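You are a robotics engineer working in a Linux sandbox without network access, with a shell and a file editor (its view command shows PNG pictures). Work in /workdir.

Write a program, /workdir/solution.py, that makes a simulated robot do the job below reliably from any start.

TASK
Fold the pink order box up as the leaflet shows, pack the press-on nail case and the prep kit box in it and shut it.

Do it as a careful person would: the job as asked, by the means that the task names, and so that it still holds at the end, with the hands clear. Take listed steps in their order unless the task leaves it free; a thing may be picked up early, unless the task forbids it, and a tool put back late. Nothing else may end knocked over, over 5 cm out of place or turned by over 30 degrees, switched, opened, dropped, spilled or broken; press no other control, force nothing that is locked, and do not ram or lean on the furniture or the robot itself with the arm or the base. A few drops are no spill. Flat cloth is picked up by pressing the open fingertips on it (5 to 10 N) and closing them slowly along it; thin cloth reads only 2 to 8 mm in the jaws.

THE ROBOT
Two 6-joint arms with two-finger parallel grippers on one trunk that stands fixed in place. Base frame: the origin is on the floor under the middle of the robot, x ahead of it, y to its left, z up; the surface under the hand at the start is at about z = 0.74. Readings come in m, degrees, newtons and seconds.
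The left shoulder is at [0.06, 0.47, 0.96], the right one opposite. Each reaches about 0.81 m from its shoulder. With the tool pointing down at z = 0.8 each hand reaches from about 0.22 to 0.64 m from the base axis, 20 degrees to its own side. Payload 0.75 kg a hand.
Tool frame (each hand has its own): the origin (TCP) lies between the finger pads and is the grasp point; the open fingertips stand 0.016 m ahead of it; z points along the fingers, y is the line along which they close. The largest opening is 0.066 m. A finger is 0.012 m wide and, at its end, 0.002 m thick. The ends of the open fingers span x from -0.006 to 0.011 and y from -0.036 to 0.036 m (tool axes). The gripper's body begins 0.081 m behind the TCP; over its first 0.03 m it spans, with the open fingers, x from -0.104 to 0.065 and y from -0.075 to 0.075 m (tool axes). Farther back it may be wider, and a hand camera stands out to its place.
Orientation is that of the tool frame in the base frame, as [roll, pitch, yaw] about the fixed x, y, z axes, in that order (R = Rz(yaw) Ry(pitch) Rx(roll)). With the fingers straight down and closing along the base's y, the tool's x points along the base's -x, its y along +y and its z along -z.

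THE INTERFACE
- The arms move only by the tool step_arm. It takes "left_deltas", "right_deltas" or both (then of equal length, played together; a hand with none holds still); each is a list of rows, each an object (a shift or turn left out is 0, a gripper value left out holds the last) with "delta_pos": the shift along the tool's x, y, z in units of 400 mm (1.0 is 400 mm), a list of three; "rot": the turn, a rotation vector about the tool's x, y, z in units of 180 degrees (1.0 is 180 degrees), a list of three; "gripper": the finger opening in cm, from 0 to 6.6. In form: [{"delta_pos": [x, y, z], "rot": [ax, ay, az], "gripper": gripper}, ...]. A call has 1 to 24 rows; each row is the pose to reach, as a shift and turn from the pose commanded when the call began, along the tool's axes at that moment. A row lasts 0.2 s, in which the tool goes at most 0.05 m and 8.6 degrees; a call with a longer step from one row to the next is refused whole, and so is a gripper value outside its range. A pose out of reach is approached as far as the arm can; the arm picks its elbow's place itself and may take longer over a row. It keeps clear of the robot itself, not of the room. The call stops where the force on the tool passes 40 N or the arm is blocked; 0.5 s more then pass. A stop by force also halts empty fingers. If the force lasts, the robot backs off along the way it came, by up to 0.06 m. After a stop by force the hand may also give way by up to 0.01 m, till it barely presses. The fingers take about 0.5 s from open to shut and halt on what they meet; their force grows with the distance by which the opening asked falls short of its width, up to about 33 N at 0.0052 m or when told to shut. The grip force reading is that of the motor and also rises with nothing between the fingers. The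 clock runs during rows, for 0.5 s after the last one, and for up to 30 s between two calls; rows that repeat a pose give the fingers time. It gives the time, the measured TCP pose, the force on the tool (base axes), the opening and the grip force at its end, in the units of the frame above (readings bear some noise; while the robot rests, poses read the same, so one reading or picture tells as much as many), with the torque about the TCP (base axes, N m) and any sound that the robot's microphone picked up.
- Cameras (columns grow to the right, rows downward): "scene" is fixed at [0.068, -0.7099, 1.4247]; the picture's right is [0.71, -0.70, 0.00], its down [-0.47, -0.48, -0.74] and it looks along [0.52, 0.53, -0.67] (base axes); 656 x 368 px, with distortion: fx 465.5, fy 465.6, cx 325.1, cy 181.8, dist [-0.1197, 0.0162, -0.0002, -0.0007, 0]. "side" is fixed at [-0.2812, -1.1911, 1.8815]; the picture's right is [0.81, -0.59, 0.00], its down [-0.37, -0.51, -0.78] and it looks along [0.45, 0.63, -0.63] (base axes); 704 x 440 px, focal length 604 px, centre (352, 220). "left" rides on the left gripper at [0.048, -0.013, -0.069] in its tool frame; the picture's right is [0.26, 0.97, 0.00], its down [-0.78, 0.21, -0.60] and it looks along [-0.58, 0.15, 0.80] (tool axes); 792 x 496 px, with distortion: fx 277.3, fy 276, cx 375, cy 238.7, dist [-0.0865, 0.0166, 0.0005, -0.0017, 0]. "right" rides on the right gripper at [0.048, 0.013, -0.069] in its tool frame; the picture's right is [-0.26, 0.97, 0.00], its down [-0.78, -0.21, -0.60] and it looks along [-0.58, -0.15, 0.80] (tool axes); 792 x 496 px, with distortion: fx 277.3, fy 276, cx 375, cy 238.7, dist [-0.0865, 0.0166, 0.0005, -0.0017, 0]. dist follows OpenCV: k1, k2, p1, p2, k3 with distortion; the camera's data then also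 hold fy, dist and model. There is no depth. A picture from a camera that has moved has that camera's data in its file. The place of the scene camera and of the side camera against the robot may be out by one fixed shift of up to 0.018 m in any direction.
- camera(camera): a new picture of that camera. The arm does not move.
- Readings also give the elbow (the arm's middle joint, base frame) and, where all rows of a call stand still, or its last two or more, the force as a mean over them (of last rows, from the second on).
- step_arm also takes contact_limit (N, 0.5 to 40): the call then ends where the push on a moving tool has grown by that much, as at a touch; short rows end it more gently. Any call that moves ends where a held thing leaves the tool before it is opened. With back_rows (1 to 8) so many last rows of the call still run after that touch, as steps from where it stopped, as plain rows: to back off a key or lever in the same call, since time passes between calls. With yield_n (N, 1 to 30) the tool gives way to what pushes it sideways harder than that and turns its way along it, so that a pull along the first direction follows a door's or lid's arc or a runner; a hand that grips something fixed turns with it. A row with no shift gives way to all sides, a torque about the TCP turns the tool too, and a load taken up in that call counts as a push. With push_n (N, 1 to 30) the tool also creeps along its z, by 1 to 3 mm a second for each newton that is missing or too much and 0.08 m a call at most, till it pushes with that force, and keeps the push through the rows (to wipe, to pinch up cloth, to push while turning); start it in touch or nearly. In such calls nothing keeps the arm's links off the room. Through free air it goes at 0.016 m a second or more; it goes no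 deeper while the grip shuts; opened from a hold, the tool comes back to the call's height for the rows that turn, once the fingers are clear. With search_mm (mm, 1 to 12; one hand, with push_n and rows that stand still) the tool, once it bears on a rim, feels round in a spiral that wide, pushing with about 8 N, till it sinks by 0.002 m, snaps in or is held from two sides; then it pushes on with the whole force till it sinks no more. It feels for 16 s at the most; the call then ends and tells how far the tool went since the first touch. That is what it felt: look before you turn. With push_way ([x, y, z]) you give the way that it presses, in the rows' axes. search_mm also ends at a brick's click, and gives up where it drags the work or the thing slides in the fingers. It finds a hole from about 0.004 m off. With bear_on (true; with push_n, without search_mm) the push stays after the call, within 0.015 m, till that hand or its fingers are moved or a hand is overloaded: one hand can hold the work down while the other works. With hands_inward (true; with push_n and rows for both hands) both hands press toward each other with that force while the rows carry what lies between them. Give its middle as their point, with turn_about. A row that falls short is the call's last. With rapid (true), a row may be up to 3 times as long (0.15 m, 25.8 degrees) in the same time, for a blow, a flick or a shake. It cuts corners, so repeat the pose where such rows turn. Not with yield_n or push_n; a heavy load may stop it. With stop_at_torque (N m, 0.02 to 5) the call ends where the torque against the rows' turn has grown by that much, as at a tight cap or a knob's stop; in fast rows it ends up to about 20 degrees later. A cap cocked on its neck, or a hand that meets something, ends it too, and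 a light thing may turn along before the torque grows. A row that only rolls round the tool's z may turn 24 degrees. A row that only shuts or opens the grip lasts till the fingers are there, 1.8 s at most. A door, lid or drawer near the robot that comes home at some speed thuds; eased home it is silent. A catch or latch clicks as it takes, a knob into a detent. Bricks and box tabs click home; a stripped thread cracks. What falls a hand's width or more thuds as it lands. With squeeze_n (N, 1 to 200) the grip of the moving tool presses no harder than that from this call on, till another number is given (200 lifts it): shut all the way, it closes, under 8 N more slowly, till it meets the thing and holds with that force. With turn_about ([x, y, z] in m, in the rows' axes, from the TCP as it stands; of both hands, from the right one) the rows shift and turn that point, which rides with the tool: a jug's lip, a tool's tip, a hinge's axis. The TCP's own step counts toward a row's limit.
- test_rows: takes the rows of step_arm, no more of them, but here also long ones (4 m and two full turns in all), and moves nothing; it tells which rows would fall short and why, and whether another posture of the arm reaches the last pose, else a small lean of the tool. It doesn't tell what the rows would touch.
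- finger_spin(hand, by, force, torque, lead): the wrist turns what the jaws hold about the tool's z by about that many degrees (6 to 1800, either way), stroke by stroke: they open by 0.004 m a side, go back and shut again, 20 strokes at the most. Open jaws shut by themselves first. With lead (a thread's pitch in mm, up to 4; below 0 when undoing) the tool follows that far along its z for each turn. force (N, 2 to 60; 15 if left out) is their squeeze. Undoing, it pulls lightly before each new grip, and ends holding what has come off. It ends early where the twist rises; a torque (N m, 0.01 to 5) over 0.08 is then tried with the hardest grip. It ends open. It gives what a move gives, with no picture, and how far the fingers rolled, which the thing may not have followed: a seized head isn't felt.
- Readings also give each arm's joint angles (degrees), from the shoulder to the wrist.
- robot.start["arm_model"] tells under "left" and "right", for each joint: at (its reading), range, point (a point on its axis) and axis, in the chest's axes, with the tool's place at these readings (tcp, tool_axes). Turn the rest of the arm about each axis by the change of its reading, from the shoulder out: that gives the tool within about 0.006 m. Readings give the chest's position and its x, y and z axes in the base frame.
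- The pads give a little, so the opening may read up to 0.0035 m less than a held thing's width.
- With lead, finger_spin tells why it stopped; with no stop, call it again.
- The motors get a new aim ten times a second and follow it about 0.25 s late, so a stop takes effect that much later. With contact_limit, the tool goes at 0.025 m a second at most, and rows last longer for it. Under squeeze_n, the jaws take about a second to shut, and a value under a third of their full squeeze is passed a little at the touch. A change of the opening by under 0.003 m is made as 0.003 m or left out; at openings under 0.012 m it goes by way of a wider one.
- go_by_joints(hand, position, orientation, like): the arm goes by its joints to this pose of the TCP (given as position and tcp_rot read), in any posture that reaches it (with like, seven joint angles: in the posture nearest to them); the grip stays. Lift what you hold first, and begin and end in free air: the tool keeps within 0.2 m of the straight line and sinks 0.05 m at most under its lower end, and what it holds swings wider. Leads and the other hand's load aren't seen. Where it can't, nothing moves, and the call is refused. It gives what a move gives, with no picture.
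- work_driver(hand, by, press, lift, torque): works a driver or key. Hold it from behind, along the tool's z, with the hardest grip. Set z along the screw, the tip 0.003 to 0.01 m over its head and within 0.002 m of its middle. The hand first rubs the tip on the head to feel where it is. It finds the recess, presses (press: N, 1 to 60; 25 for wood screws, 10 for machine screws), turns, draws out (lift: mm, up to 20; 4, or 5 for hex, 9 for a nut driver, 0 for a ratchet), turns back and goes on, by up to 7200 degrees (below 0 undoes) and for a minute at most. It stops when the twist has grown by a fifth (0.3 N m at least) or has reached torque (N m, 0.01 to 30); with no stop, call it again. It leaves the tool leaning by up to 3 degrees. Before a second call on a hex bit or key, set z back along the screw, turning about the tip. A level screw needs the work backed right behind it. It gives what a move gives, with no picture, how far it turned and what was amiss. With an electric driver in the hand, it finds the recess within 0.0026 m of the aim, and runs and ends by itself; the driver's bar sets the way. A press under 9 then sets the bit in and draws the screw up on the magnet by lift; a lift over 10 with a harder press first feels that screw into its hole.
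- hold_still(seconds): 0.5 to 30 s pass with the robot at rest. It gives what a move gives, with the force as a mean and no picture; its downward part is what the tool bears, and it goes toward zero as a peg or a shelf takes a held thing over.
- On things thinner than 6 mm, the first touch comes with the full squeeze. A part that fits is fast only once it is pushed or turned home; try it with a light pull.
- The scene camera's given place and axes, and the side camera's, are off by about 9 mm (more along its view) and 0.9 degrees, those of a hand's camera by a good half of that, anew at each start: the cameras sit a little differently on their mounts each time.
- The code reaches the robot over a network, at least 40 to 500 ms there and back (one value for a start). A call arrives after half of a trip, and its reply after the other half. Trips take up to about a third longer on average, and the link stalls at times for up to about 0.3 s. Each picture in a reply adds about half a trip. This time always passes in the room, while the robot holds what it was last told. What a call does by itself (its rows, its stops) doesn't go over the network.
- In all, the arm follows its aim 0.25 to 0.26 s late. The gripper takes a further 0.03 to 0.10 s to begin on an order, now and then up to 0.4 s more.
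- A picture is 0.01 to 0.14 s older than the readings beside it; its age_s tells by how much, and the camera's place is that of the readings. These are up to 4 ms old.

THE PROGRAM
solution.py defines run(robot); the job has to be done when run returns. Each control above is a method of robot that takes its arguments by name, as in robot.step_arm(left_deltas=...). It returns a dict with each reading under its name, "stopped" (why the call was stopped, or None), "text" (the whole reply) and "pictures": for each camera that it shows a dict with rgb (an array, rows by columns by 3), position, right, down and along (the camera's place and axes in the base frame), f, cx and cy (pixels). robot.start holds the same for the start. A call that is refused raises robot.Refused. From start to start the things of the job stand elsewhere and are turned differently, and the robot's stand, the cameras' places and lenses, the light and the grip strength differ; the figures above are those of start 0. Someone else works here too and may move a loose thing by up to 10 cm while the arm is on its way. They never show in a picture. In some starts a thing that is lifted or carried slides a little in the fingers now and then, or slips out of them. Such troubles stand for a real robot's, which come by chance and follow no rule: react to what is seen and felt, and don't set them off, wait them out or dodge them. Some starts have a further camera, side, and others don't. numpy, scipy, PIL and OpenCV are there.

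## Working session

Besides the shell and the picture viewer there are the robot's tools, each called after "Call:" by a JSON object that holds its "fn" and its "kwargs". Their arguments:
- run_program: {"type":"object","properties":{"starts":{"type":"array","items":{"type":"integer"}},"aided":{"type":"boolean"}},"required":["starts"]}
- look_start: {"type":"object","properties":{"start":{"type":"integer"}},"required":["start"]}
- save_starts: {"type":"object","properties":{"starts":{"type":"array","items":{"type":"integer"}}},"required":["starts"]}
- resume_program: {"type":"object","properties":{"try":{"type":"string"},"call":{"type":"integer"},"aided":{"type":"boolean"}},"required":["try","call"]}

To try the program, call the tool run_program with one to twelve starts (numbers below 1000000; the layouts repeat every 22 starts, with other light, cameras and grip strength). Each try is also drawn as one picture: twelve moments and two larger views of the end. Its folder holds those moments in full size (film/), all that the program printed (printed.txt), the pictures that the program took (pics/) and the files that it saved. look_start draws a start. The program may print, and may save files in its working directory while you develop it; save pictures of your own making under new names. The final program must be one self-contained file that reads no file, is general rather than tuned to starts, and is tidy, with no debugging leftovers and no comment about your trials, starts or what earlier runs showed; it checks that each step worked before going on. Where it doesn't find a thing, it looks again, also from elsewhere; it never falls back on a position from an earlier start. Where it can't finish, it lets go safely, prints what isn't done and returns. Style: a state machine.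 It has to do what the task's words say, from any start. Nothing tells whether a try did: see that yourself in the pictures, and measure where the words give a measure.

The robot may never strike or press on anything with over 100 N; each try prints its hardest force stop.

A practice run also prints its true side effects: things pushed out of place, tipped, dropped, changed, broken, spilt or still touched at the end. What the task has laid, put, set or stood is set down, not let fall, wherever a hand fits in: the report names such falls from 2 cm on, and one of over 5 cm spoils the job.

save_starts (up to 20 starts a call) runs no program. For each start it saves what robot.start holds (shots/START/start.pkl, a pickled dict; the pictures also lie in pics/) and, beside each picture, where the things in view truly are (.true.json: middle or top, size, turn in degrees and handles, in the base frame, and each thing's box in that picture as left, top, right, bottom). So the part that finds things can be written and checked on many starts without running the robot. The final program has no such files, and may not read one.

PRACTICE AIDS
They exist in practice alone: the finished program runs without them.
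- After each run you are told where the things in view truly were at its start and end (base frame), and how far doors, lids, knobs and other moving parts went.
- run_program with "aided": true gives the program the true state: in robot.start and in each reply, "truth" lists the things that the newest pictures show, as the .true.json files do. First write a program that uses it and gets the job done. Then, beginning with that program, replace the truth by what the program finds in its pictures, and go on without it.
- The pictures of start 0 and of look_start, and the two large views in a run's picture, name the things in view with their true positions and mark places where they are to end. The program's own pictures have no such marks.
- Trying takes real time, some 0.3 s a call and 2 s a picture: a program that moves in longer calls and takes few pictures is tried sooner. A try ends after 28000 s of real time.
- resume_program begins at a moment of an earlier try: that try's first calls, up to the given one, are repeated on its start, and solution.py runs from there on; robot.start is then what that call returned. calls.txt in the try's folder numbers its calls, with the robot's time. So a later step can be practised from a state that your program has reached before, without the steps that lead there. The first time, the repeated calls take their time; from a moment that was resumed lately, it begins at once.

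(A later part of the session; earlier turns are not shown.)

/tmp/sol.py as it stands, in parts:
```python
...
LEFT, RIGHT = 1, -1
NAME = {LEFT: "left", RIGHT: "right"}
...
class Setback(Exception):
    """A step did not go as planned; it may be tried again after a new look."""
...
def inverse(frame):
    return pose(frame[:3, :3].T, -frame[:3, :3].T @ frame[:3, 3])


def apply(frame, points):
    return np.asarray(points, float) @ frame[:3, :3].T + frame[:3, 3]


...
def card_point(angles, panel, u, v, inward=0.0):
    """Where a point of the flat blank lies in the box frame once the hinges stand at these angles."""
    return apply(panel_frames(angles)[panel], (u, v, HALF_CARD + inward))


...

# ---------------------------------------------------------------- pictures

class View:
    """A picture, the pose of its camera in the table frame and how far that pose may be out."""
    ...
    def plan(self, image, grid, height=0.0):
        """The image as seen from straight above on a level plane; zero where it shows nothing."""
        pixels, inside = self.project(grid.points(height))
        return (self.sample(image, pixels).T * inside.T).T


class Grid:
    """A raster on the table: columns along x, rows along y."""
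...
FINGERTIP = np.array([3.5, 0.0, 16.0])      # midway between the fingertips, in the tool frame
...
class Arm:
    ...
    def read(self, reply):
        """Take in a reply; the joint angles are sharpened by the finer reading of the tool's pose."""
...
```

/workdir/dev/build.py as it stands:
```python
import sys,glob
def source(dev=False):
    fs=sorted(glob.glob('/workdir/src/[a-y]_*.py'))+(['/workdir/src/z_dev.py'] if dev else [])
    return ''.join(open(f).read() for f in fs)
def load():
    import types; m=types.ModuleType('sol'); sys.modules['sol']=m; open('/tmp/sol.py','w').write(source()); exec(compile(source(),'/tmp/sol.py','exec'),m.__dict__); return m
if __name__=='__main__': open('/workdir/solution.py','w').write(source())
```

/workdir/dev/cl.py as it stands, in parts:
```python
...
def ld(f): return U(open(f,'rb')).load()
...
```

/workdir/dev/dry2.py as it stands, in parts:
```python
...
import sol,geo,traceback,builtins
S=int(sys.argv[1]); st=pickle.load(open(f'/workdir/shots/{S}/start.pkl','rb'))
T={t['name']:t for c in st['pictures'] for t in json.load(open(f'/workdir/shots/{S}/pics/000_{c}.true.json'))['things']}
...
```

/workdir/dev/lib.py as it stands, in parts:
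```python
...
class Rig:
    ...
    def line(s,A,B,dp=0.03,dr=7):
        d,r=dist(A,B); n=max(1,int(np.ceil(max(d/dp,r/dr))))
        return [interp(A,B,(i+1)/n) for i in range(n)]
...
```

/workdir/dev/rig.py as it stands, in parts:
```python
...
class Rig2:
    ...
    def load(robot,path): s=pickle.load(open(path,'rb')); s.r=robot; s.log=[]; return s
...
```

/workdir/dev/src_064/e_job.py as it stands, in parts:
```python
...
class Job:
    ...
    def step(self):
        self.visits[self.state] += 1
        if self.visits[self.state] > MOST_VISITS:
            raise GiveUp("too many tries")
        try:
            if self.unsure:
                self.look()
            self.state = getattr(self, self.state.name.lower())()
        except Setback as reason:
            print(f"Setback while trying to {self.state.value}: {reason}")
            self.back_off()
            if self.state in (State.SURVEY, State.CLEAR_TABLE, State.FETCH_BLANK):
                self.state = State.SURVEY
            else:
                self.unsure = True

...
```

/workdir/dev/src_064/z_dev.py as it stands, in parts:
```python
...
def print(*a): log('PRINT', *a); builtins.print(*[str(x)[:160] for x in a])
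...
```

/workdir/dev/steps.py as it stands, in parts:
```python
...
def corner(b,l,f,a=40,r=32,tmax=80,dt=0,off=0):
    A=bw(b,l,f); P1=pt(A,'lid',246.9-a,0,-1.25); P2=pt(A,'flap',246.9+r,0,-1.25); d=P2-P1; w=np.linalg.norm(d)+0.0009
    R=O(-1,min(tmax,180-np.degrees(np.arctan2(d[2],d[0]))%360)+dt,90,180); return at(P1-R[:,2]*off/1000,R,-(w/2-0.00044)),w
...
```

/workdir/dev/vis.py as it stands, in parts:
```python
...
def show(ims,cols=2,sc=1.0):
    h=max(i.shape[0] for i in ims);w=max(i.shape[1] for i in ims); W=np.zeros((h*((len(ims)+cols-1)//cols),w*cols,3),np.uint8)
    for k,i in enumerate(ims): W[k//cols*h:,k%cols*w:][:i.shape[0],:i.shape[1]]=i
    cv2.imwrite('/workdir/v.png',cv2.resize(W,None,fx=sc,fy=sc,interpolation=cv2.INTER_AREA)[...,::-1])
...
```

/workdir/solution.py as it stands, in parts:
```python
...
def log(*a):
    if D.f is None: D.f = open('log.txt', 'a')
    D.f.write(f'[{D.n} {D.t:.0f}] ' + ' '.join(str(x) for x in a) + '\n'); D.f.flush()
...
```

```bash
cd /workdir; sed -n 1,60p runs/064_start18/log.txt | grep -v SIGHT | cut -c1-190; cd dev; python3 cl.py 64 18 150 194 | cut -c1-170
```

```text
[0 0] STEP SURVEY 1 real 0
[0 0] FIND nail case (277.3 155.8 3.0) true (287.0 140.0 3.0)
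[0 0] FIND prep kit box (351.3 153.5 174.0) true (361.0 140.0 -5.0)
[8 20] STEP CLEAR_TABLE 1 real 41
[11 29] FIND board (329.8 141.1 179.0) true (329.6 137.0 0.1)
[13 30] FIND board (329.8 141.1 179.0) true (329.6 137.0 0.1)
[13 30] FIND nail case (292.3 139.8 3.0) true (291.6 136.9 3.1)
[13 30] FIND prep kit box (363.9 141.0 175.0) true (365.6 137.0 -4.9)
[16 35] FIND board (333.1 138.0 179.0) true (330.2 136.4 0.0)
[16 35] FIND nail case (294.2 135.6 2.0) true (292.2 136.4 3.0)
[16 35] FIND prep kit box (365.8 138.1 -5.0) true (366.2 136.5 -5.0)
[17 38] MOVED prep kit box [36.  0. 11.] -> [ 43. -30.  11.]
[19 44] STEP CLEAR_TABLE 2 real 77
[22 50] FIND board (331.8 289.9 -179.0) true (328.1 288.4 0.0)
[22 50] FIND nail case (293.3 288.6 2.0) true (290.1 288.4 3.0)
[22 50] FIND prep kit box (371.6 262.1 175.0) true (371.1 258.5 -5.0)
[22 50] STEP FETCH_BLANK 1 real 84
[32 76] STEP FETCH_BLANK 2 real 127
[39 93] STEP FETCH_BLANK 3 real 161
[54 133] STEP SIDES 1 real 232
[73 208] LOOK true (321.5 0.6 0.3) rs=90 rfe=-24 rbe=-24 | err (-0.5 -0.6 0.4)  sup 587/833 2.2s 
[73 208] STEP SIDES 2 real 335
[89 272] LOOK true (323.4 -1.4 0.3) ls=91 rs=90 lfe=-28 rfe=-24 lbe=-28 rbe=-24 | err (0.2 -0.8 -0.0)  sup 536/634 2.7s 
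[89 272] STEP SIDES 3 real 422
[89 272] STEP EARS 1 real 422
[99 299] LOOK true (348.2 -19.7 -90.7) ls=91 rs=89 lfe=-28 rfe=-24 lbe=-28 rbe=-24 | err (0.7 -0.1 0.3) wt+3 f+3 sup 541/701 0.4s 
[99 299] STEP EARS 2 real 451
[127 384] LOOK true (347.2 -20.7 -90.7) ls=90 rs=91 lfe=85 rfe=87 lbe=-28 rbe=-24 | err (-0.7 0.6 0.5) iw-3 f+4 sup 565/742 2.8s 
[127 384] STEP EARS 3 real 577
[155 470] LOOK true (349.2 -20.7 -89.7) ls=89 rs=91 lfe=85 rfe=87 lbe=85 rbe=86 | err (-0.5 0.9 0.2) iw-5 f+4 sup 524/758 2.5s 
[155 470] STEP EARS 4 real 711
[155 470] STEP FRONT_WALL 1 real 711
[159 486] MOVED prep kit box [ 43. -30.  11.] -> [ 43. -33.  21.]
[167 503] MOVED prep kit box [ 41. -37.  22.] -> [ 39. -33.  11.]
[175 522] LOOK true (352.2 -21.8 -90.7) ls=89 rs=91 lfe=84 rfe=87 lbe=85 rbe=86 | err (-0.3 0.6 0.5) wt+4 iw-5 f+3 lbe-3 sup 541/762 2.2s 
[175 522] STEP FRONT_WALL 2 real 795
[181 541] MOVED prep kit box [ 39. -34.  11.] -> [ 40. -39.  21.]
[187 553] MOVED prep kit box [ 37. -44.  21.] -> [ 24. -43.  42.]
[190 565] MOVED prep kit box [ 24. -43.  42.] -> [ 24. -58.  83.]
[192 572] MOVED prep kit box [ 24. -57.  83.] -> [-46. -52. 169.]
[195 574] LOOK true (348.9 -46.7 -96.7) wt=2 iw=2 ls=92 rs=91 lfe=70 rfe=87 lbe=85 rbe=86 | err (-0.0 0.2 0.1) iw+5 lid+4 lbe-3 sup 506/713 2.1s 
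[195 574] STEP FRONT_WALL 3 real 892
[196 578] MOVED prep kit box [-46. -51. 169.] -> [-54. -77. 165.]
150 old_ear1401/let_go1095 B346,-18,-89 L(-155,-0,5.9) e(-1,-1,1) w0 R(67,-51,88.3) e(1,-0,-3) w25 ls=89 rs=91 lfe=85 rfe=87 lbe=85 rbe=86
151 look1141/retire1110    B346,-19,-89 L(-155,-1,97.2) e(0,-1,-1) w0 
152 look1141/retire1110    B346,-19,-89 L(-149,-1,171.4) e(2,-1,1) w66 R(144,-8,166.0) e(-5,-6,-4) w66 
153 look1141/retire1110    B346,-19,-89 R(149,-2,170.6) e(-0,0,1) w66 
156 rip_side1343/reach1076 B346,-19,-89 R(-1,-83,36.7) e(-0,1,2) w25 
157 rip_side1344/pinch1086 B347,-19,-89 R(-0,-86,33.3) e(0,0,-2) w2 
158                        B347,-19,-89 R(1,-86,54.8) e(1,-0,-6) w2 rs=86
159 reach1076              B346,-19,-89 L(-193,2,40.6) e(3,2,8) w64 
160 reach1076              B346,-19,-89 L(-192,3,40.8) e(4,3,8) w64 
161                        B346,-33,-96 L(-165,-10,37.2) e(-0,10,9) w65 R(-0,-85,56.3) e(3,0,-5) w3 
162                        B349,-20,-90 L(-149,2,36.4) e(3,8,8) w65 R(-0,-86,35.6) e(-1,2,1) w2 fw=2 rs=91
163 let_go1094             B349,-20,-90 L(-148,2,36.4) e(4,7,8) w64 fw=1
164 let_go1095             B349,-20,-90 R(2,-86,89.3) e(1,-0,-6) w25 
165 hold_down1100/press895 B349,-20,-90 L(-147,1,36.2) e(5,6,8) w64 R(31,-2,25.4) e(-0,-0,1) w0 
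166 hold_down1100/press896 B349,-20,-90 R(33,-3,4.2) e(2,-1,-0) w0 
167                        B349,-20,-90 L(-155,-6,49.5) e(1,-1,-0) w30 
168                        B349,-20,-90 L(-12,-3,64.5) e(-1,-1,-2) w30 
169 wait782                B349,-20,-90 
170                        B349,-20,-90 L(-139,-5,92.0) e(1,-0,2) w30 
171 look1141/retire1110    B349,-20,-90 L(-140,-7,92.3) e(1,-2,2) w30 R(32,-2,93.7) e(1,-0,-5) w0 
172 look1141/retire1110    B349,-20,-90 L(-152,-4,171.4) e(-1,-1,1) w66 R(147,0,171.4) e(-1,0,1) w66 
173 look1141/retire1110    B349,-20,-90 
176 rip_side1343/reach1076 B349,-20,-90 R(-0,-84,34.6) e(-1,1,-0) w24 
177 rip_side1344/pinch1086 B350,-20,-90 R(0,-85,33.7) e(-0,1,-1) w2 
178                        B349,-23,-90 R(-1,-86,55.3) e(2,-0,-6) w2 rs=85
179 reach1076              B349,-23,-90 L(-198,-2,107.3) e(1,-1,75) w66 
180 reach1076              B349,-23,-90 L(-194,5,47.0) e(5,6,14) w64 
181                        B347,-38,-96 L(-169,2,48.4) e(1,18,21) w64 R(-5,-85,55.5) e(4,-1,-5) w3 fw=4 wt=3
182                        B347,-38,-97 L(-168,-1,48.3) e(2,18,20) w64 R(-3,-85,37.7) e(4,-0,3) w3 rs=92
183 let_go1094             B347,-42,-97 L(-168,-4,48.3) e(6,15,20) w63 R(-11,-84,35.4) e(1,1,1) w25 fw=1
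184 let_go1095             B346,-43,-97 L(-169,-4,48.3) e(6,14,20) w63 R(-11,-84,89.4) e(1,-0,-5) w25 
185 hold_down1100/press895 B346,-45,-96 L(-169,-3,48.2) e(8,13,20) w63 R(6,5,25.7) e(-1,1,1) w0 
186 hold_down1100/press896 B346,-45,-96 R(8,4,4.2) e(1,-0,-0) w0 
187                        B346,-45,-96 L(-177,-17,51.8) e(2,-1,2) w30 
188                        B346,-45,-96 L(-34,-2,64.2) e(1,-2,-2) w30 ls=92 lfe=72
189 wait782                B346,-45,-96 
190                        B346,-45,-96 L(-162,-15,92.4) e(2,-0,2) w30 
191 look1141/retire1110    B346,-45,-96 L(-163,-15,92.4) e(1,-1,2) w30 R(9,5,93.3) e(2,0,-5) w0 
192 look1141/retire1110    B346,-45,-96 L(-174,-17,174.5) e(0,-1,4) w66 R(123,18,171.9) e(0,-0,2) w66 
193 look1141/retire1110    B346,-45,-96 
```

View /workdir/runs/064_start18/film.png

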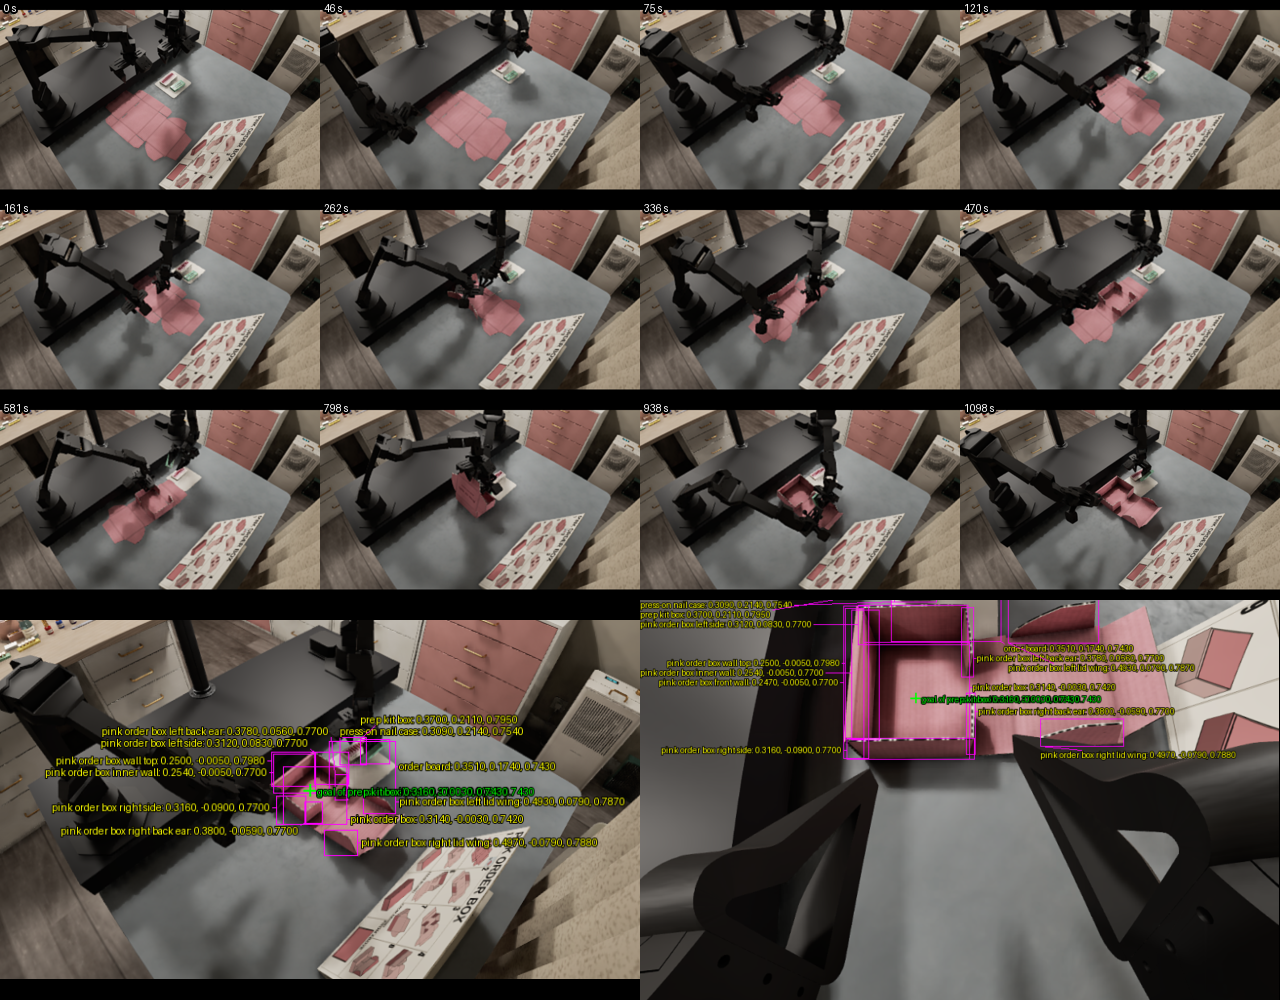

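```bash
cd /workdir/dev; python3 cl.py 64 7 318 351 | cut -c1-170; echo; grep -n "STEP SHUT 2" ../runs/064_start2/log.txt ../runs/064_start9/log.txt
```

```text
318 lid1645/grip_front1482 B316,-112,-89 L(-63,-1,101.7) e(-0,-2,72) w34 R(151,-2,173.0) e(0,-1,3) w66 fw=90 wt=88 iw=91 bw=12 f=53 ls=90 rs=90 lfe=90 rfe=90 lbe=85 rbe=8
319 lid1645/grip_front1482 B316,-112,-89 L(-61,1,31.8) e(1,0,2) w34 
320 lid1645/grip_front1483 B316,-113,-89 L(-63,2,31.1) e(1,0,1) w9 
321 raise_lid1646          B316,-113,-89 
322 aise_lid1647/reach1076 B316,-113,-89 R(276,7,96.4) e(-1,0,63) w0 
323 aise_lid1647/reach1076 B316,-113,-89 R(276,8,34.1) e(-1,1,1) w0 
324 raise_lid1649          B317,-111,-88 L(-62,2,31.0) e(-1,1,1) w9 R(60,1,160.4) e(1,0,-1) w0 bw=89 lid=8
325 raise_lid1651/wait782  B317,-111,-88 
326 raise_lid1652          B317,-111,-88 R(71,1,114.6) e(1,0,1) w0 bw=86 lbe=89
327 raise_lid1654          B317,-111,-88 R(76,2,104.6) e(1,1,-0) w20 rbe=89
328 raise_lid1654          B317,-111,-88 R(81,3,95.2) e(1,2,0) w42 
329 raise_lid1654          B317,-111,-88 R(86,2,86.1) e(1,2,1) w64 
330 raise_lid1655          B317,-111,-88 R(69,3,83.2) e(1,2,0) w64 bw=90 lid=16
331 raise_lid1656          B319,-113,-88 L(-63,2,34.7) e(1,3,5) w9 R(67,1,80.7) e(1,2,2) w64 lid=20
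332 raise_lid1657          B320,-107,-88 L(-56,2,34.3) e(2,4,4) w24 R(72,-1,80.5) e(1,1,2) w64 lid=13
333 raise_lid1658          B316,-112,-89 L(-64,3,61.0) e(-2,2,-2) w24 lid=19
334 raise_lid1660          B316,-112,-89 R(49,5,66.7) e(3,2,-1) w63 lid=57
335 tuck_flap1677          B315,-109,-89 L(-118,1,77.9) e(3,-0,3) w24 R(50,5,67.5) e(1,1,-1) w64 
336 tuck_flap1678          B315,-108,-89 L(-60,3,122.4) e(-0,1,1) w0 f=55
337 tuck_flap1680          B315,-110,-89 L(-59,3,112.3) e(0,1,2) w0 R(48,5,67.5) e(0,1,-1) w64 bw=89 lid=59 f=67
338 tuck_flap1680          B315,-110,-89 L(-57,3,104.6) e(-0,1,2) w0 R(50,5,66.0) e(2,1,-2) w64 bw=86 lid=65 f=73
339 tuck_flap1680          B316,-112,-89 L(-55,4,98.1) e(-1,2,1) w0 R(48,4,65.5) e(3,1,-1) w64 lid=68 f=79
340 tuck_flap1680          B316,-113,-89 L(-54,4,91.6) e(-1,3,2) w0 R(47,4,64.3) e(3,1,-2) w64 lid=69 f=90
341 tuck_flap1680          B316,-113,-89 L(-54,5,85.2) e(-2,4,2) w0 R(47,4,63.2) e(3,1,-1) w64 lid=72 f=93
342 tuck_flap1680          B316,-113,-89 L(-59,7,69.7) e(-3,6,1) w0 R(42,4,64.7) e(0,2,5) w64 bw=90 lid=67 f=101
343 tuck_flap1681          B317,-112,-89 L(-65,-0,71.7) e(2,-0,1) w0 R(43,4,64.9) e(-0,3,5) w64 
344 tuck_flap1682          B317,-112,-89 L(-187,-3,113.8) e(2,-1,4) w0 
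345 tuck_flap1684          B322,-105,-89 L(-181,-8,114.2) e(1,-1,4) w0 R(44,4,69.0) e(-5,8,20) w64 
346 tuck_flap1685          B321,-83,-90 R(103,1,117.8) e(2,1,-2) w64 bw=62 lid=45 f=58 lbe=88 rbe=88
347 ck_flap1686/retire1110 B321,-83,-90 R(180,-0,171.2) e(1,0,1) w64 bw=50 lid=40
348 ck_flap1686/retire1110 B321,-83,-90 
349 687/press_on_front1478 B321,-83,-90 L(-29,-7,104.6) e(-2,-2,25) w0 
350 687/press_on_front1478 B321,-83,-90 L(-27,-3,82.3) e(-0,1,2) w0 
351 687/press_on_front1478 B321,-83,-90 L(-31,-5,49.3) e(-3,-0,-11) w0 bw=33 lid=59 f=89 lbe=85

../runs/064_start2/log.txt:86:[329 973] STEP SHUT 2 real 1361
../runs/064_start9/log.txt:92:[382 1241] STEP SHUT 2 real 1699
```

```bash
cd /workdir/dev; cat > an8.py <<'E'
"""an8.py RUNGLOB : state at the ends of tuck_flap's calls"""
from cl import *
for d in sorted(glob.glob(f'/workdir/runs/{sys.argv[1]}')):
    C=ld(d+'/calls.pkl'); G=ld(sorted(glob.glob(d+'/ck_*.pkl'))[-1])[1]; seq=[]
    for c in C+[dict(where=[])]:
        if any(w.startswith('tuck_flap') for w in c['where']): seq.append(c); continue
        if seq:
            A=seq[0]['box'][1]; o=f"{d.split('/')[-1][4:]:8} {seq[0]['n']} lw{A['left wing']:.0f} rw{A['right wing']:.0f} ls{A['left side']:.0f} rs{A['right side']:.0f}|"
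            for c in seq[2:11]+seq[-1:]:
                P,A=c['box']; o+=f" {A['back wall']:.0f}/{A['lid']:.0f}/{A['flap']:.0f}"
            c=seq[min(7,len(seq)-1)]; P,A=c['box']; e=card_point(A,'flap',294.5,0); t=apply(inverse(G@P)@c['hand'][LEFT],FINGERTIP)
            print(o,f"| edge {e[0]:.0f},{e[2]:.0f} L {t[0]:.0f},{t[2]:.0f}"); seq=[]
E
python3 an8.py '064*'; python3 an8.py '063*'
```

```text
start1   349 lw95 rw94 ls90 rs90| 89/57/70 88/60/77 86/63/84 86/66/92 86/68/97 86/74/98 86/74/96 86/74/96 87/84/93 88/93/85 | edge -55,55 L -54,72
start14  349 lw96 rw95 ls90 rs90| 88/59/66 88/62/71 86/65/80 86/68/91 86/70/95 86/75/96 86/75/96 86/75/96 87/87/92 88/92/86 | edge -57,52 L -56,70
start15  364 lw96 rw95 ls90 rs90| 90/59/64 89/62/74 87/66/82 87/67/93 87/70/97 87/76/98 86/76/96 86/76/96 88/89/90 88/92/86 | edge -56,48 L -55,67
start17  342 lw94 rw94 ls90 rs90| 90/56/70 88/62/72 86/66/82 85/68/92 86/71/96 86/76/96 86/76/96 86/76/96 88/88/91 88/92/86 | edge -57,49 L -55,72
start2   347 lw93 rw93 ls90 rs90| 89/59/67 87/63/71 85/66/80 85/68/92 85/70/99 86/75/98 86/75/96 86/75/96 87/86/92 88/92/86 | edge -55,50 L -54,72
start20  325 lw95 rw95 ls90 rs90| 90/58/66 88/62/70 87/65/81 85/69/90 86/71/95 86/76/96 86/77/96 86/77/96 88/90/89 88/92/86 | edge -57,48 L -56,71
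start3   328 lw95 rw93 ls90 rs90| 89/59/66 87/63/74 86/65/84 85/68/92 85/70/98 86/74/97 86/75/96 86/75/96 87/87/91 88/95/85 | edge -56,52 L -55,71
start7   335 lw96 rw94 ls90 rs90| 89/59/67 86/65/73 85/68/79 85/69/90 86/72/93 90/67/101 90/67/99 90/67/99 90/67/99 33/59/89 | edge -57,59 L -59,70
start7   375 lw95 rw94 ls90 rs90| 90/58/62 89/62/71 88/64/81 87/67/89 87/70/94 90/66/100 90/66/98 90/66/97 90/66/96 29/65/97 | edge -58,61 L -60,70
start7   417 lw94 rw94 ls90 rs90| 90/59/58 89/63/67 88/64/80 87/68/89 86/72/90 90/66/96 90/69/85 89/72/58 90/84/42 51/55/66 | edge -61,62 L -62,70
start7   459 lw95 rw94 ls90 rs90| 85/64/62 85/66/72 85/67/86 85/68/96 85/68/100 86/72/101 86/74/95 86/74/95 86/74/96 86/78/95 | edge -52,57 L -54,68
start7   488 lw94 rw94 ls91 rs91| 86/78/95 86/78/95 86/78/95 86/78/96 86/78/96 86/71/98 86/72/93 86/72/93 90/67/99 86/72/93 | edge -54,61 L -57,68
start7   511 lw94 rw94 ls91 rs91| 84/63/68 84/64/76 84/65/85 85/66/94 85/67/100 86/72/96 86/72/93 86/72/93 90/67/99 86/72/93 | edge -56,59 L -58,66
start7   534 lw94 rw94 ls91 rs91| 84/62/70 84/63/79 84/64/86 84/66/96 85/67/100 86/72/97 86/72/93 86/72/93 90/67/99 86/72/93 | edge -55,59 L -58,67
start9   400 lw96 rw90 ls90 rs89| 90/56/71 89/59/82 89/61/92 89/62/101 89/64/106 90/68/105 90/69/101 90/69/101 88/87/92 88/92/86 | edge -54,56 L -56,68
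start11  338 lw95 rw92 ls89 rs89| 90/57/64 88/60/72 88/61/87 87/64/97 88/66/106 87/72/105 87/73/97 87/73/97 88/89/91 88/88/91 | edge -51,54 L -52,74
start13  398 lw96 rw100 ls89 rs89| 90/58/67 87/63/72 86/66/81 85/69/90 86/71/96 86/76/96 86/77/96 86/77/96 88/89/91 88/88/91 | edge -57,48 L -55,70
start2   406 lw96 rw94 ls90 rs89| 69/17/49 69/17/49 68/17/49 68/17/49 68/17/49 66/17/49 65/17/49 65/17/49 34/60/49 49/32/49 | edge 75,211 L 28,70
start4   351 lw95 rw90 ls89 rs89| 90/59/65 89/61/75 88/64/85 88/66/95 87/70/97 87/76/97 86/76/96 86/76/96 88/95/85 88/95/85 | edge -56,49 L -56,68
start5   367 lw95 rw91 ls90 rs89| 90/58/66 88/62/73 88/64/86 87/66/94 86/70/98 87/75/96 86/76/96 86/76/96 88/95/85 88/95/85 | edge -57,50 L -57,68
start6   353 lw95 rw92 ls90 rs90| 90/56/73 89/59/81 90/60/92 88/62/98 88/65/102 90/70/104 89/70/100 89/70/100 88/88/91 88/88/91 | edge -54,55 L -55,68
```

```bash
cd /workdir/dev; python3 cl.py 64 7 441 501 | cut -c1-150 | sed 's/[a-z_]*[0-9]*\/\([a-z_]*\)[0-9]* */\1 /' | grep -v "retire"; for s in 1 2 3 9 14 15 17 20; do python3 cl.py 64 $s 300 450 | grep -E "tuck_flap168[45]|front1479" | cut -c1-150; done
```

```text
441 reach B318,-110,-90 L(-80,2,232.3) e(-1,1,170) w24 R(152,3,170.6) e(1,-0,1) w64 fw=90 wt=90 iw=90 bw=47 lid=48 f=58 ls=90 rs=90 l
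442 reach B318,-110,-90 L(-77,-0,66.5) e(2,-1,4) w24 
443 regain_lid1667         B318,-113,-89 L(-65,4,63.6) e(0,1,1) w24 
444 reach B318,-113,-89 R(139,1,227.3) e(1,-1,129) w64 
445 reach B318,-113,-89 R(139,2,100.3) e(1,1,2) w64 
446 regain_lid1670         B328,-109,-88 L(-67,3,56.8) e(-6,10,-6) w24 R(74,6,83.1) e(27,15,15) w64 bw=73 lid=54 lbe=89
447                        B328,-109,-88 L(-67,3,56.8) e(-0,0,-0) w24 R(75,6,83.4) e(0,0,0) w64 
448                        B328,-109,-88 L(-120,4,87.3) e(-0,1,-2) w24 
449                        B328,-108,-88 L(-119,4,87.0) e(-1,1,-3) w24 R(115,1,138.7) e(1,-2,6) w64 bw=51 lid=48
453 reach B328,-108,-88 L(-79,3,225.7) e(-1,2,163) w24 
454 reach B328,-108,-88 L(-77,1,64.9) e(1,1,2) w24 
455 regain_lid1667         B328,-110,-88 L(-64,2,62.0) e(-1,1,-1) w24 
456 reach B328,-111,-88 R(137,0,231.8) e(2,-3,134) w64 
457 reach B328,-111,-88 R(135,3,105.7) e(-0,-0,8) w64 
458 regain_lid1670         B334,-106,-86 L(-63,1,58.1) e(-4,4,-4) w24 R(46,1,84.0) e(-2,7,16) w62 bw=86 lid=58 lbe=89 rbe=89
459 tuck_flap1677          B334,-106,-86 L(-123,0,73.6) e(-1,2,-1) w24 
460 tuck_flap1678          B334,-106,-86 L(-65,-2,119.6) e(-3,1,-2) w0 
461 tuck_flap1680          B334,-106,-86 L(-61,-2,108.8) e(-2,1,-1) w0 lid=64 f=62
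462 tuck_flap1680          B334,-106,-86 L(-59,-2,101.1) e(-3,1,-2) w0 R(46,1,83.1) e(-2,6,16) w62 lid=66 f=72
463 tuck_flap1680          B334,-106,-86 L(-54,-2,96.1) e(-1,1,-1) w0 R(46,1,83.1) e(-2,6,16) w63 f=86
464 tuck_flap1680          B334,-106,-86 L(-52,-1,88.9) e(-3,2,-1) w0 R(45,1,82.4) e(-2,6,16) w63 f=96
465 tuck_flap1680          B334,-106,-86 L(-51,-2,82.3) e(-2,2,-1) w0 R(45,0,81.4) e(-1,6,17) w63 f=100
466 tuck_flap1680          B334,-106,-86 L(-54,-1,67.6) e(-2,2,-1) w0 R(42,1,79.1) e(-3,7,19) w62 lid=72
467 tuck_flap1681          B334,-106,-86 L(-66,-3,67.6) e(-1,-0,-3) w0 R(42,1,78.7) e(-4,7,19) w62 f=95
468 tuck_flap1682          B334,-106,-86 L(-187,0,112.1) e(-0,0,2) w0 
469 tuck_flap1684          B334,-106,-86 L(-188,-0,112.1) e(-1,-0,2) w0 R(38,2,74.0) e(-6,7,25) w63 
470 tuck_flap1685          B334,-106,-86 R(75,-7,125.4) e(-0,-0,6) w64 
473 press_on_front B334,-106,-86 L(-58,-5,102.3) e(-4,-1,22) w0 
474 press_on_front B334,-110,-86 L(-61,-2,80.0) e(-3,1,0) w0 lid=75
475 press_on_front B335,-117,-86 L(-67,-2,61.5) e(-2,2,2) w0 lid=78
476 press_on_front B335,-117,-86 
482 reach B335,-118,-87 L(-84,3,130.9) e(-5,1,68) w24 
483 reach B335,-118,-87 L(-80,1,59.9) e(-1,-0,-3) w24 
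484 regain_lid1667         B335,-118,-87 L(-64,3,59.6) e(-2,1,-3) w24 
485 reach B335,-118,-87 R(106,4,105.6) e(0,-0,8) w64 
486 reach B335,-118,-87 R(105,4,104.8) e(-0,-0,7) w64 
487 regain_lid1670         B335,-118,-87 R(48,3,72.6) e(2,-0,5) w64 
488 tuck_flap1677          B335,-117,-87 L(-126,3,73.1) e(-2,2,-2) w24 R(48,3,72.5) e(1,-1,4) w64 
489 tuck_flap1678          B335,-117,-87 L(-66,4,119.7) e(-3,2,-2) w0 
490 tuck_flap1680          B335,-117,-87 L(-63,3,107.6) e(-2,2,-2) w0 
491 tuck_flap1680          B335,-116,-86 L(-59,4,101.6) e(-2,1,-1) w0 R(49,1,71.1) e(1,-1,4) w64 
492 tuck_flap1680          B335,-116,-86 L(-55,3,95.5) e(-2,1,-1) w0 R(48,2,73.2) e(1,-0,6) w64 
493 tuck_flap1680          B335,-116,-86 L(-53,4,88.5) e(-3,2,-2) w0 R(47,2,71.9) e(1,-0,6) w64 
494 tuck_flap1680          B336,-117,-86 L(-54,3,81.6) e(-3,2,-2) w0 R(46,2,70.1) e(2,1,6) w64 
495 tuck_flap1680          B336,-117,-86 L(-57,3,67.6) e(-3,2,-1) w0 R(45,4,66.9) e(2,2,7) w64 lid=71 f=98
496 tuck_flap1681          B337,-117,-86 L(-68,1,67.0) e(-1,0,-3) w0 R(44,2,65.1) e(1,2,6) w64 f=93
497 tuck_flap1682          B337,-117,-86 L(-190,1,111.4) e(-1,1,1) w0 
498 tuck_flap1684          B339,-113,-87 L(-189,-6,110.0) e(-4,-1,0) w0 R(42,4,69.9) e(-4,5,20) w64 bw=90 lid=67 f=99
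499 tuck_flap1685          B339,-113,-87 R(78,-2,125.9) e(1,-1,7) w64 bw=86 lid=72 f=93
359 tuck_flap1684          B313,-107,-91 L(-187,-1,110.6) e(-0,1,1) w0 R(43,5,56.4) e(-2,2,7) w64 lid=84 f=93
360 tuck_flap1685          B312,-108,-91 R(73,5,120.1) e(-1,0,1) w64 
366 687/press_on_front1479 B312,-108,-90 L(-56,5,59.0) e(-1,2,-1) w0 wt=94 iw=87 f=85
357 tuck_flap1684          B316,-107,-90 L(-184,3,110.4) e(2,1,0) w0 R(44,3,54.1) e(-2,2,5) w64 lid=86 f=92
358 tuck_flap1685          B314,-109,-91 R(73,4,117.9) e(-1,-0,-1) w64 
364 687/press_on_front1479 B314,-109,-90 
338 tuck_flap1684          B318,-108,-90 L(-187,-1,111.7) e(-0,-0,2) w0 R(43,4,53.6) e(-2,2,4) w64 lid=87 f=91
339 tuck_flap1685          B318,-108,-90 R(74,3,119.9) e(-1,0,1) w64 
346 687/press_on_front1479 B318,-106,-90 
410 tuck_flap1684          B328,-114,-90 L(-189,-1,111.4) e(-1,-1,1) w0 R(42,3,52.2) e(-1,2,3) w64 bw=88 lid=87 f=92
411 tuck_flap1685          B327,-114,-91 R(74,1,117.6) e(0,-2,-2) w64 
417 687/press_on_front1479 B327,-114,-91 
359 tuck_flap1684          B316,-111,-91 L(-188,-3,110.2) e(-1,-1,0) w0 R(43,2,54.1) e(-1,1,5) w64 lid=87 f=92
360 tuck_flap1685          B314,-114,-91 R(72,3,118.4) e(1,0,-1) w64 
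366 687/press_on_front1479 B314,-114,-91 
374 tuck_flap1684          B317,-114,-91 R(43,1,52.0) e(0,2,3) w64 lid=89 f=90
375 tuck_flap1685          B316,-115,-91 R(75,0,116.7) e(3,0,-3) w64 
382 687/press_on_front1479 B316,-115,-91 L(-58,-0,62.5) e(-1,0,-0) w0 
352 tuck_flap1684          B315,-115,-90 L(-187,2,111.7) e(0,-1,2) w0 R(44,4,53.2) e(-1,1,4) w64 lid=88 f=91
353 tuck_flap1685          B315,-116,-90 R(75,3,118.9) e(2,-0,-0) w64 
359 687/press_on_front1479 B315,-116,-90 L(-56,6,61.8) e(-1,3,2) w0 
335 tuck_flap1684          B316,-117,-90 L(-191,-2,109.2) e(-1,-1,-1) w0 R(43,3,50.9) e(1,1,2) w64 lid=90 f=89
336 tuck_flap1685          B315,-118,-90 R(72,3,116.9) e(2,-1,-2) w64 
342 687/press_on_front1479 B315,-118,-90 L(-57,2,61.5) e(2,1,2) w0 wt=92 iw=89
```

```bash
cd /workdir/dev; cat > vs.py <<'E'
"""vs.py RUNGLOB : visits per state, setbacks"""
import sys,glob,re,collections
for d in sorted(glob.glob(f'/workdir/runs/{sys.argv[1]}')):
    L=open(d+'/log.txt').read(); c=collections.Counter(re.findall(r'STEP (\w+)',L))
    print(d.split('/')[-1][4:],' '.join(f'{k[:5]}{v}' for k,v in c.items()),'| moved' if 'MOVED' in L else '',[m[:70] for m in re.findall(r'\[(\d+ \d+\] PRINT Setback.*)',L.replace('while trying to',''))][:2])
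E
python3 vs.py '064*'; grep -n "ODD\|STEP SIDES" ../runs/064_start1/log.txt | cut -c1-140 | head; grep LOOK ../runs/064_start9/log.txt | cut -c1-200 | head -12
```

```text
start1 SURVE1 CLEAR2 FETCH3 SIDES4 EARS4 FRONT2 INNER2 BACK_2 WINGS4 PACK6 SHUT3 TIDY2  ['83 260] PRINT Setback  fold the sides up: stopped in row 10 (left hand']
start14 SURVE1 CLEAR3 FETCH4 SIDES3 EARS4 FRONT2 INNER2 BACK_2 WINGS4 PACK6 SHUT3 TIDY3 | moved []
start15 SURVE1 CLEAR2 FETCH5 SIDES4 EARS4 FRONT2 INNER2 BACK_2 WINGS4 PACK6 SHUT3 TIDY2  []
start17 SURVE1 CLEAR2 FETCH4 SIDES3 EARS4 FRONT2 INNER2 BACK_2 WINGS4 PACK6 SHUT3 TIDY2 | moved []
start18 SURVE1 CLEAR2 FETCH3 SIDES3 EARS4 FRONT6 INNER2 BACK_2 WINGS4 PACK5 | moved ['267 748] PRINT Setback  fold the inner wall down and lock it: the fing', '350 973] PRINT Setback  pack the nail case and the prep kit box: a fin']
start2 SURVE1 CLEAR2 FETCH5 SIDES3 EARS4 FRONT2 INNER2 BACK_2 WINGS4 PACK6 SHUT3 TIDY2  []
start20 SURVE1 CLEAR2 FETCH2 SIDES3 EARS4 FRONT2 INNER2 BACK_2 WINGS4 PACK6 SHUT3 TIDY2  []
start3 SURVE1 CLEAR2 FETCH2 SIDES3 EARS4 FRONT2 INNER2 BACK_2 WINGS4 PACK6 SHUT3 TIDY3  []
start7 SURVE1 CLEAR2 FETCH3 SIDES3 EARS4 FRONT2 INNER2 BACK_2 WINGS4 PACK6 SHUT13  ['351 1111] PRINT Setback  shut the lid: the fingers do not bear where t', '446 1388] PRINT Setback  shut the lid: stopped in row 13 (right hand):']
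start9 SURVE1 CLEAR2 FETCH4 SIDES7 EARS4 FRONT2 INNER2 BACK_2 WINGS4 PACK6 SHUT3 TIDY2  []
35:[55 146] STEP SIDES 1 real 236
37:[73 224] STEP SIDES 2 real 349
38:[83 260] ODD sides1324/bend_over1290 {'stopped': 'stopped in row 10 (left hand): the force on the tool passed its limit at 40 N (the read
41:[86 265] STEP SIDES 3 real 401
44:[102 325] STEP SIDES 4 real 480
56:[209 642] ODD inner_wall1465 {'heard': 'click, click'}
[81 255] LOOK true (318.7 5.0 -2.0)  | err (0.3 -0.4 -0.2)  sup 678/993 2.5s 
[97 324] LOOK true (321.7 7.0 -1.0) rs=88 rfe=-17 rbe=-17 | err (-0.8 -0.6 -0.4) lbe+3 sup 594/843 2.5s 
[114 395] LOOK true (322.7 4.0 -2.0) ls=2 rs=88 rfe=-17 rbe=-17 | err (-0.6 -0.2 -0.4) iw-4 sup 609/870 2.6s 
[131 466] LOOK true (323.7 1.0 -3.0) ls=89 rs=88 lfe=-19 rfe=-17 lbe=-19 rbe=-17 | err (-0.1 -0.5 -0.2) iw-3 sup 600/702 2.6s 
[143 519] LOOK true (324.7 -2.0 -3.0) ls=91 rs=88 lfe=-29 rfe=-17 lbe=-29 rbe=-17 | err (-0.6 0.2 -0.5) wt+3 sup 608/724 2.4s 
[154 572] LOOK true (324.7 -0.0 -3.0) ls=91 rs=91 lfe=-29 rfe=-26 lbe=-29 rbe=-26 | err (-0.3 -0.3 -0.3) wt+3 sup 611/708 2.4s 
[164 600] LOOK true (349.7 -20.0 -90.0) ls=91 rs=90 lfe=-29 rfe=-26 lbe=-29 rbe=-26 | err (0.5 -0.8 -0.0) wt+5 sup 590/719 0.3s 
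[192 691] LOOK true (347.7 -20.0 -89.0) ls=89 rs=91 lfe=85 rfe=87 lbe=-29 rbe=-26 | err (-0.4 0.6 -0.3) iw-4 f+3 sup 557/712 2.8s 
[220 784] LOOK true (349.7 -20.0 -88.0) ls=89 rs=92 lfe=84 rfe=87 lbe=86 rbe=83 | err (0.1 1.0 -0.6) iw-6 f+3 sup 525/727 2.9s 
[240 841] LOOK true (353.7 -20.0 -89.0) fw=43 wt=46 ls=89 rs=90 lfe=86 rfe=88 lbe=86 rbe=83 | err (-0.1 1.8 -0.5) wt-13 iw+12 f+3 sup 472/615 1.9s 
[275 930] LOOK true (353.7 -18.0 -89.0) fw=90 wt=90 iw=89 ls=90 rs=90 lfe=90 rfe=90 lbe=86 rbe=83 | err (0.0 0.7 -0.1) wt-51 iw-39 f+3 lfe-6 rfe-6 sup 438/618 3.3s 
[300 1001] LOOK true (351.7 -18.0 -90.0) fw=90 wt=90 iw=90 bw=15 f=53 ls=90 rs=89 lfe=90 rfe=90 lbe=86 rbe=87 | err (1.5 -0.1 0.4) rfe-6 sup 373/508 2.5s 
```

```bash
cd /workdir/dev; F='s/[a-z_]*[0-9]*\/\([a-z_]*\)[0-9]* */\1 /'; python3 cl.py 64 1 74 84 | cut -c1-150 | sed "$F"; echo; python3 cl.py 64 9 66 76 | cut -c1-150 | sed "$F"; echo;  python3 cl.py 64 9 99 108 | cut -c1-150 | sed "$F"; grep "SIDES\|LOOK" ../runs/064_start15/log.txt | head -7 | cut -c1-110
```

```text
74 press B322,4,-3 L(26,150,171.2) e(-0,-0,1) w66 R(3,-18,22.9) e(2,-4,-2) w0 rs=90 rfe=-24 rbe=-24
75 press B323,5,-3 R(2,-19,4.3) e(2,-4,-1) w0 
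76 reach B323,5,-3 L(-3,140,100.7) e(-2,-0,82) w30 
77 reach B323,5,-3 L(-3,139,19.8) e(-1,-1,1) w30 
78 lift_side1268          B323,5,-3 L(-2,135,4.0) e(-1,-2,3) w30 
79 lift_side1271          B323,4,-3 L(1,126,6.3) e(2,-2,4) w35 R(2,-19,4.1) e(2,-5,-1) w0 ls=2
80 lift_side1276          B323,4,-3 L(1,121,29.4) e(2,4,-5) w34 ls=26
81 lift_side1277          B323,4,-3 L(-2,134,34.4) e(-1,-1,-0) w30 ls=8
82                        B323,4,-3 L(-1,106,43.1) e(0,3,-2) w31 ls=49
83 bend_over1290          B324,3,-4 L(-2,40,39.9) e(0,5,6) w30 ls=146 lfe=-27 lbe=-27
84                        B324,3,-4 L(-2,40,39.9) e(-0,0,-0) w30 R(1,-19,4.6) e(0,0,0) w0 

66 press B327,1,-3 L(-1,15,29.5) e(-1,1,4) w0 R(42,-148,168.1) e(-1,0,-2) w66 
67 press B328,0,-3 L(-5,18,5.2) e(-4,3,0) w0 
68 reach B328,0,-3 R(-0,-141,60.6) e(1,-1,42) w30 
69 reach B328,0,-3 R(2,-140,17.3) e(3,0,-1) w30 
70 lift_side1268          B328,0,-3 R(1,-137,2.5) e(2,-1,2) w30 
71 lift_side1271          B328,4,-2 L(-4,16,5.3) e(-3,5,0) w0 R(3,-128,6.7) e(6,3,5) w32 rs=2
72 lift_side1276          B328,4,-2 R(-6,-112,30.1) e(-3,7,-4) w30 rs=0
73 lift_side1277          B328,4,-2 R(-3,-139,30.6) e(0,-2,-3) w30 
74                        B328,4,-2 R(-3,-108,42.8) e(-0,-2,-2) w30 
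75 bend_over1290          B328,4,-2 R(-0,-38,34.4) e(1,-2,0) w30 
76 wait B328,4,-2 R(-0,-38,34.9) e(1,-1,1) w30 

99 press B331,4,-1 L(29,146,172.1) e(-2,-2,2) w66 R(4,-19,4.2) e(4,-5,-1) w0 rs=88 rfe=-17 rbe=-17
100 reach B331,3,-1 L(-1,142,100.3) e(-3,0,82) w30 
101 reach B331,3,-1 L(-1,140,21.4) e(-2,-2,3) w30 
102 lift_side1268          B331,3,-1 L(-2,137,3.9) e(-3,-1,3) w30 
103 lift_side1271          B332,0,-2 L(-1,127,8.4) e(1,-4,6) w33 R(4,-19,4.1) e(4,-8,-1) w0 ls=3
104 lift_side1276          B332,0,-2 L(-9,106,35.1) e(-7,-12,1) w30 ls=0
105 lift_side1277          B332,0,-2 L(-4,134,35.0) e(-2,-2,1) w30 
106                        B332,0,-2 L(-4,105,46.6) e(-2,-2,1) w30 ls=2
107 bend_over1290          B332,0,-2 L(-3,37,32.9) e(-2,-0,-1) w30 
108 wait B332,0,-2 
[66 166] STEP SIDES 1 real 275
[84 241] LOOK true (324.2 5.2 -2.6) rs=4 | err (0.3 -0.5 -0.4)  sup 664/860 2.4s 
[84 241] STEP SIDES 2 real 379
[100 306] LOOK true (326.2 6.2 -2.6) rs=91 rfe=-27 rbe=-27 | err (-0.0 -0.6 0.1)  sup 612/752 2.5s 
[100 306] STEP SIDES 3 real 467
[117 373] LOOK true (327.2 5.2 -2.6) ls=91 rs=91 lfe=-28 rfe=-27 lbe=-28 rbe=-27 | err (0.8 -0.5 -0.6)  sup 59
[117 373] STEP SIDES 4 real 556
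```

```bash
cd /workdir/dev; cat > an9.py <<'E'
from cl import *
for d in sorted(f for g in sys.argv[1:] for f in glob.glob(f'/workdir/runs/{g}')):
    C=ld(d+'/calls.pkl'); G=ld(sorted(glob.glob(d+'/ck_*.pkl'))[-1])[1]; seq=[]; o=f"{d.split('/')[-1]:12}"
    for c in C:
        if any(w.startswith('lift_side') for w in c['where']) and not any(w.startswith('reach') for w in c['where']): seq.append(c); continue
        if len(seq)==4:
            P=seq[0]['box'][0]; h=max(NAME,key=lambda h:abs(apply(inverse(G@P)@seq[0]['hand'][h],FINGERTIP)[1]))
            z=[apply(s['hand'][h],FINGERTIP+15*h*Y)[2] for s in seq]; a=[s['box'][1][NAME[h]+' side'] for s in seq]
            o+=f" | {NAME[h][0]} z{z[0]:.1f} rise{z[1]-z[0]:.1f} a{a[1]:.1f} {'ok' if a[2]>15 else 'FAIL'}"
        seq=[]
    print(o)
E
python3 an9.py '063*' '064*'
```

```text
063_start1   | r z0.4 rise3.8 a1.0 ok | l z1.3 rise2.9 a2.3 ok
063_start11  | r z0.7 rise2.3 a1.4 ok | l z1.7 rise2.8 a2.6 ok
063_start13  | r z1.6 rise2.1 a1.2 FAIL | r z1.6 rise2.1 a1.4 ok | l z1.4 rise1.5 a0.8 ok
063_start2   | r z0.4 rise3.6 a2.4 FAIL | r z0.3 rise2.4 a3.7 ok | l z1.7 rise2.7 a2.1 ok
063_start4   | r z0.8 rise3.0 a2.3 ok | l z1.9 rise1.5 a1.3 ok
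063_start5   | r z0.9 rise2.1 a1.1 FAIL | r z0.9 rise2.7 a1.4 FAIL | r z0.9 rise2.9 a0.2 ok | l z2.3 rise1.5 a1.8 ok
063_start6   | r z0.3 rise0.8 a0.7 ok | l z1.2 rise3.1 a2.4 ok
063_start9   | r z-0.0 rise2.7 a1.2 FAIL | l z1.7 rise3.9 a3.0 ok
064_start1   | r z0.3 rise4.3 a1.2 ok | l z1.3 rise2.3 a1.6 ok
064_start14  | r z0.6 rise3.0 a1.8 FAIL | l z2.2 rise2.1 a1.6 ok
064_start15  | r z0.5 rise2.1 a1.3 FAIL | r z0.6 rise3.7 a6.4 ok | l z1.9 rise2.6 a2.3 ok
064_start17  | r z0.6 rise3.9 a1.4 ok | l z1.8 rise2.5 a1.5 ok
064_start18  | r z0.3 rise2.5 a2.0 ok | l z1.7 rise2.4 a2.2 ok
064_start2   | r z0.7 rise3.8 a1.8 ok | l z1.9 rise2.3 a2.0 ok
064_start20  | r z0.6 rise4.4 a1.5 ok | l z1.9 rise2.4 a2.4 ok
064_start3   | r z0.9 rise3.6 a3.2 ok | l z1.6 rise2.6 a2.1 ok
064_start7   | r z0.5 rise3.7 a1.0 ok | l z2.1 rise2.6 a2.3 ok
064_start9   | r z0.0 rise4.0 a2.4 FAIL | r z0.4 rise5.0 a2.5 ok | l z1.2 rise4.3 a2.7 FAIL | l z1.2 rise3.6 a5.0 ok
```

```bash
cd /workdir/dev; cat > o15.py <<'E'
from vis import *
ims=[]
for S in range(22):
    st=pickle.load(open(f'/workdir/shots/{S}/start.pkl','rb')); P=st['pictures']; v=View(P.get('side',P['scene']))
    g=Grid((400,300),330,3.0); im=np.clip(v.plan(v.colour,g),0,255).astype(np.uint8).copy()
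    for y in (200,300,400,500): r=int((y-g.corner[1])/3); cv2.line(im,(40,r),(130,r),(255,255,0),1)
    im=np.ascontiguousarray(im[::-1]); cv2.putText(im,str(S),(3,15),0,.5,(0,255,0)); ims.append(im)
show(ims,6,1)
E
python3 o15.py
```

```text
(no output)
```

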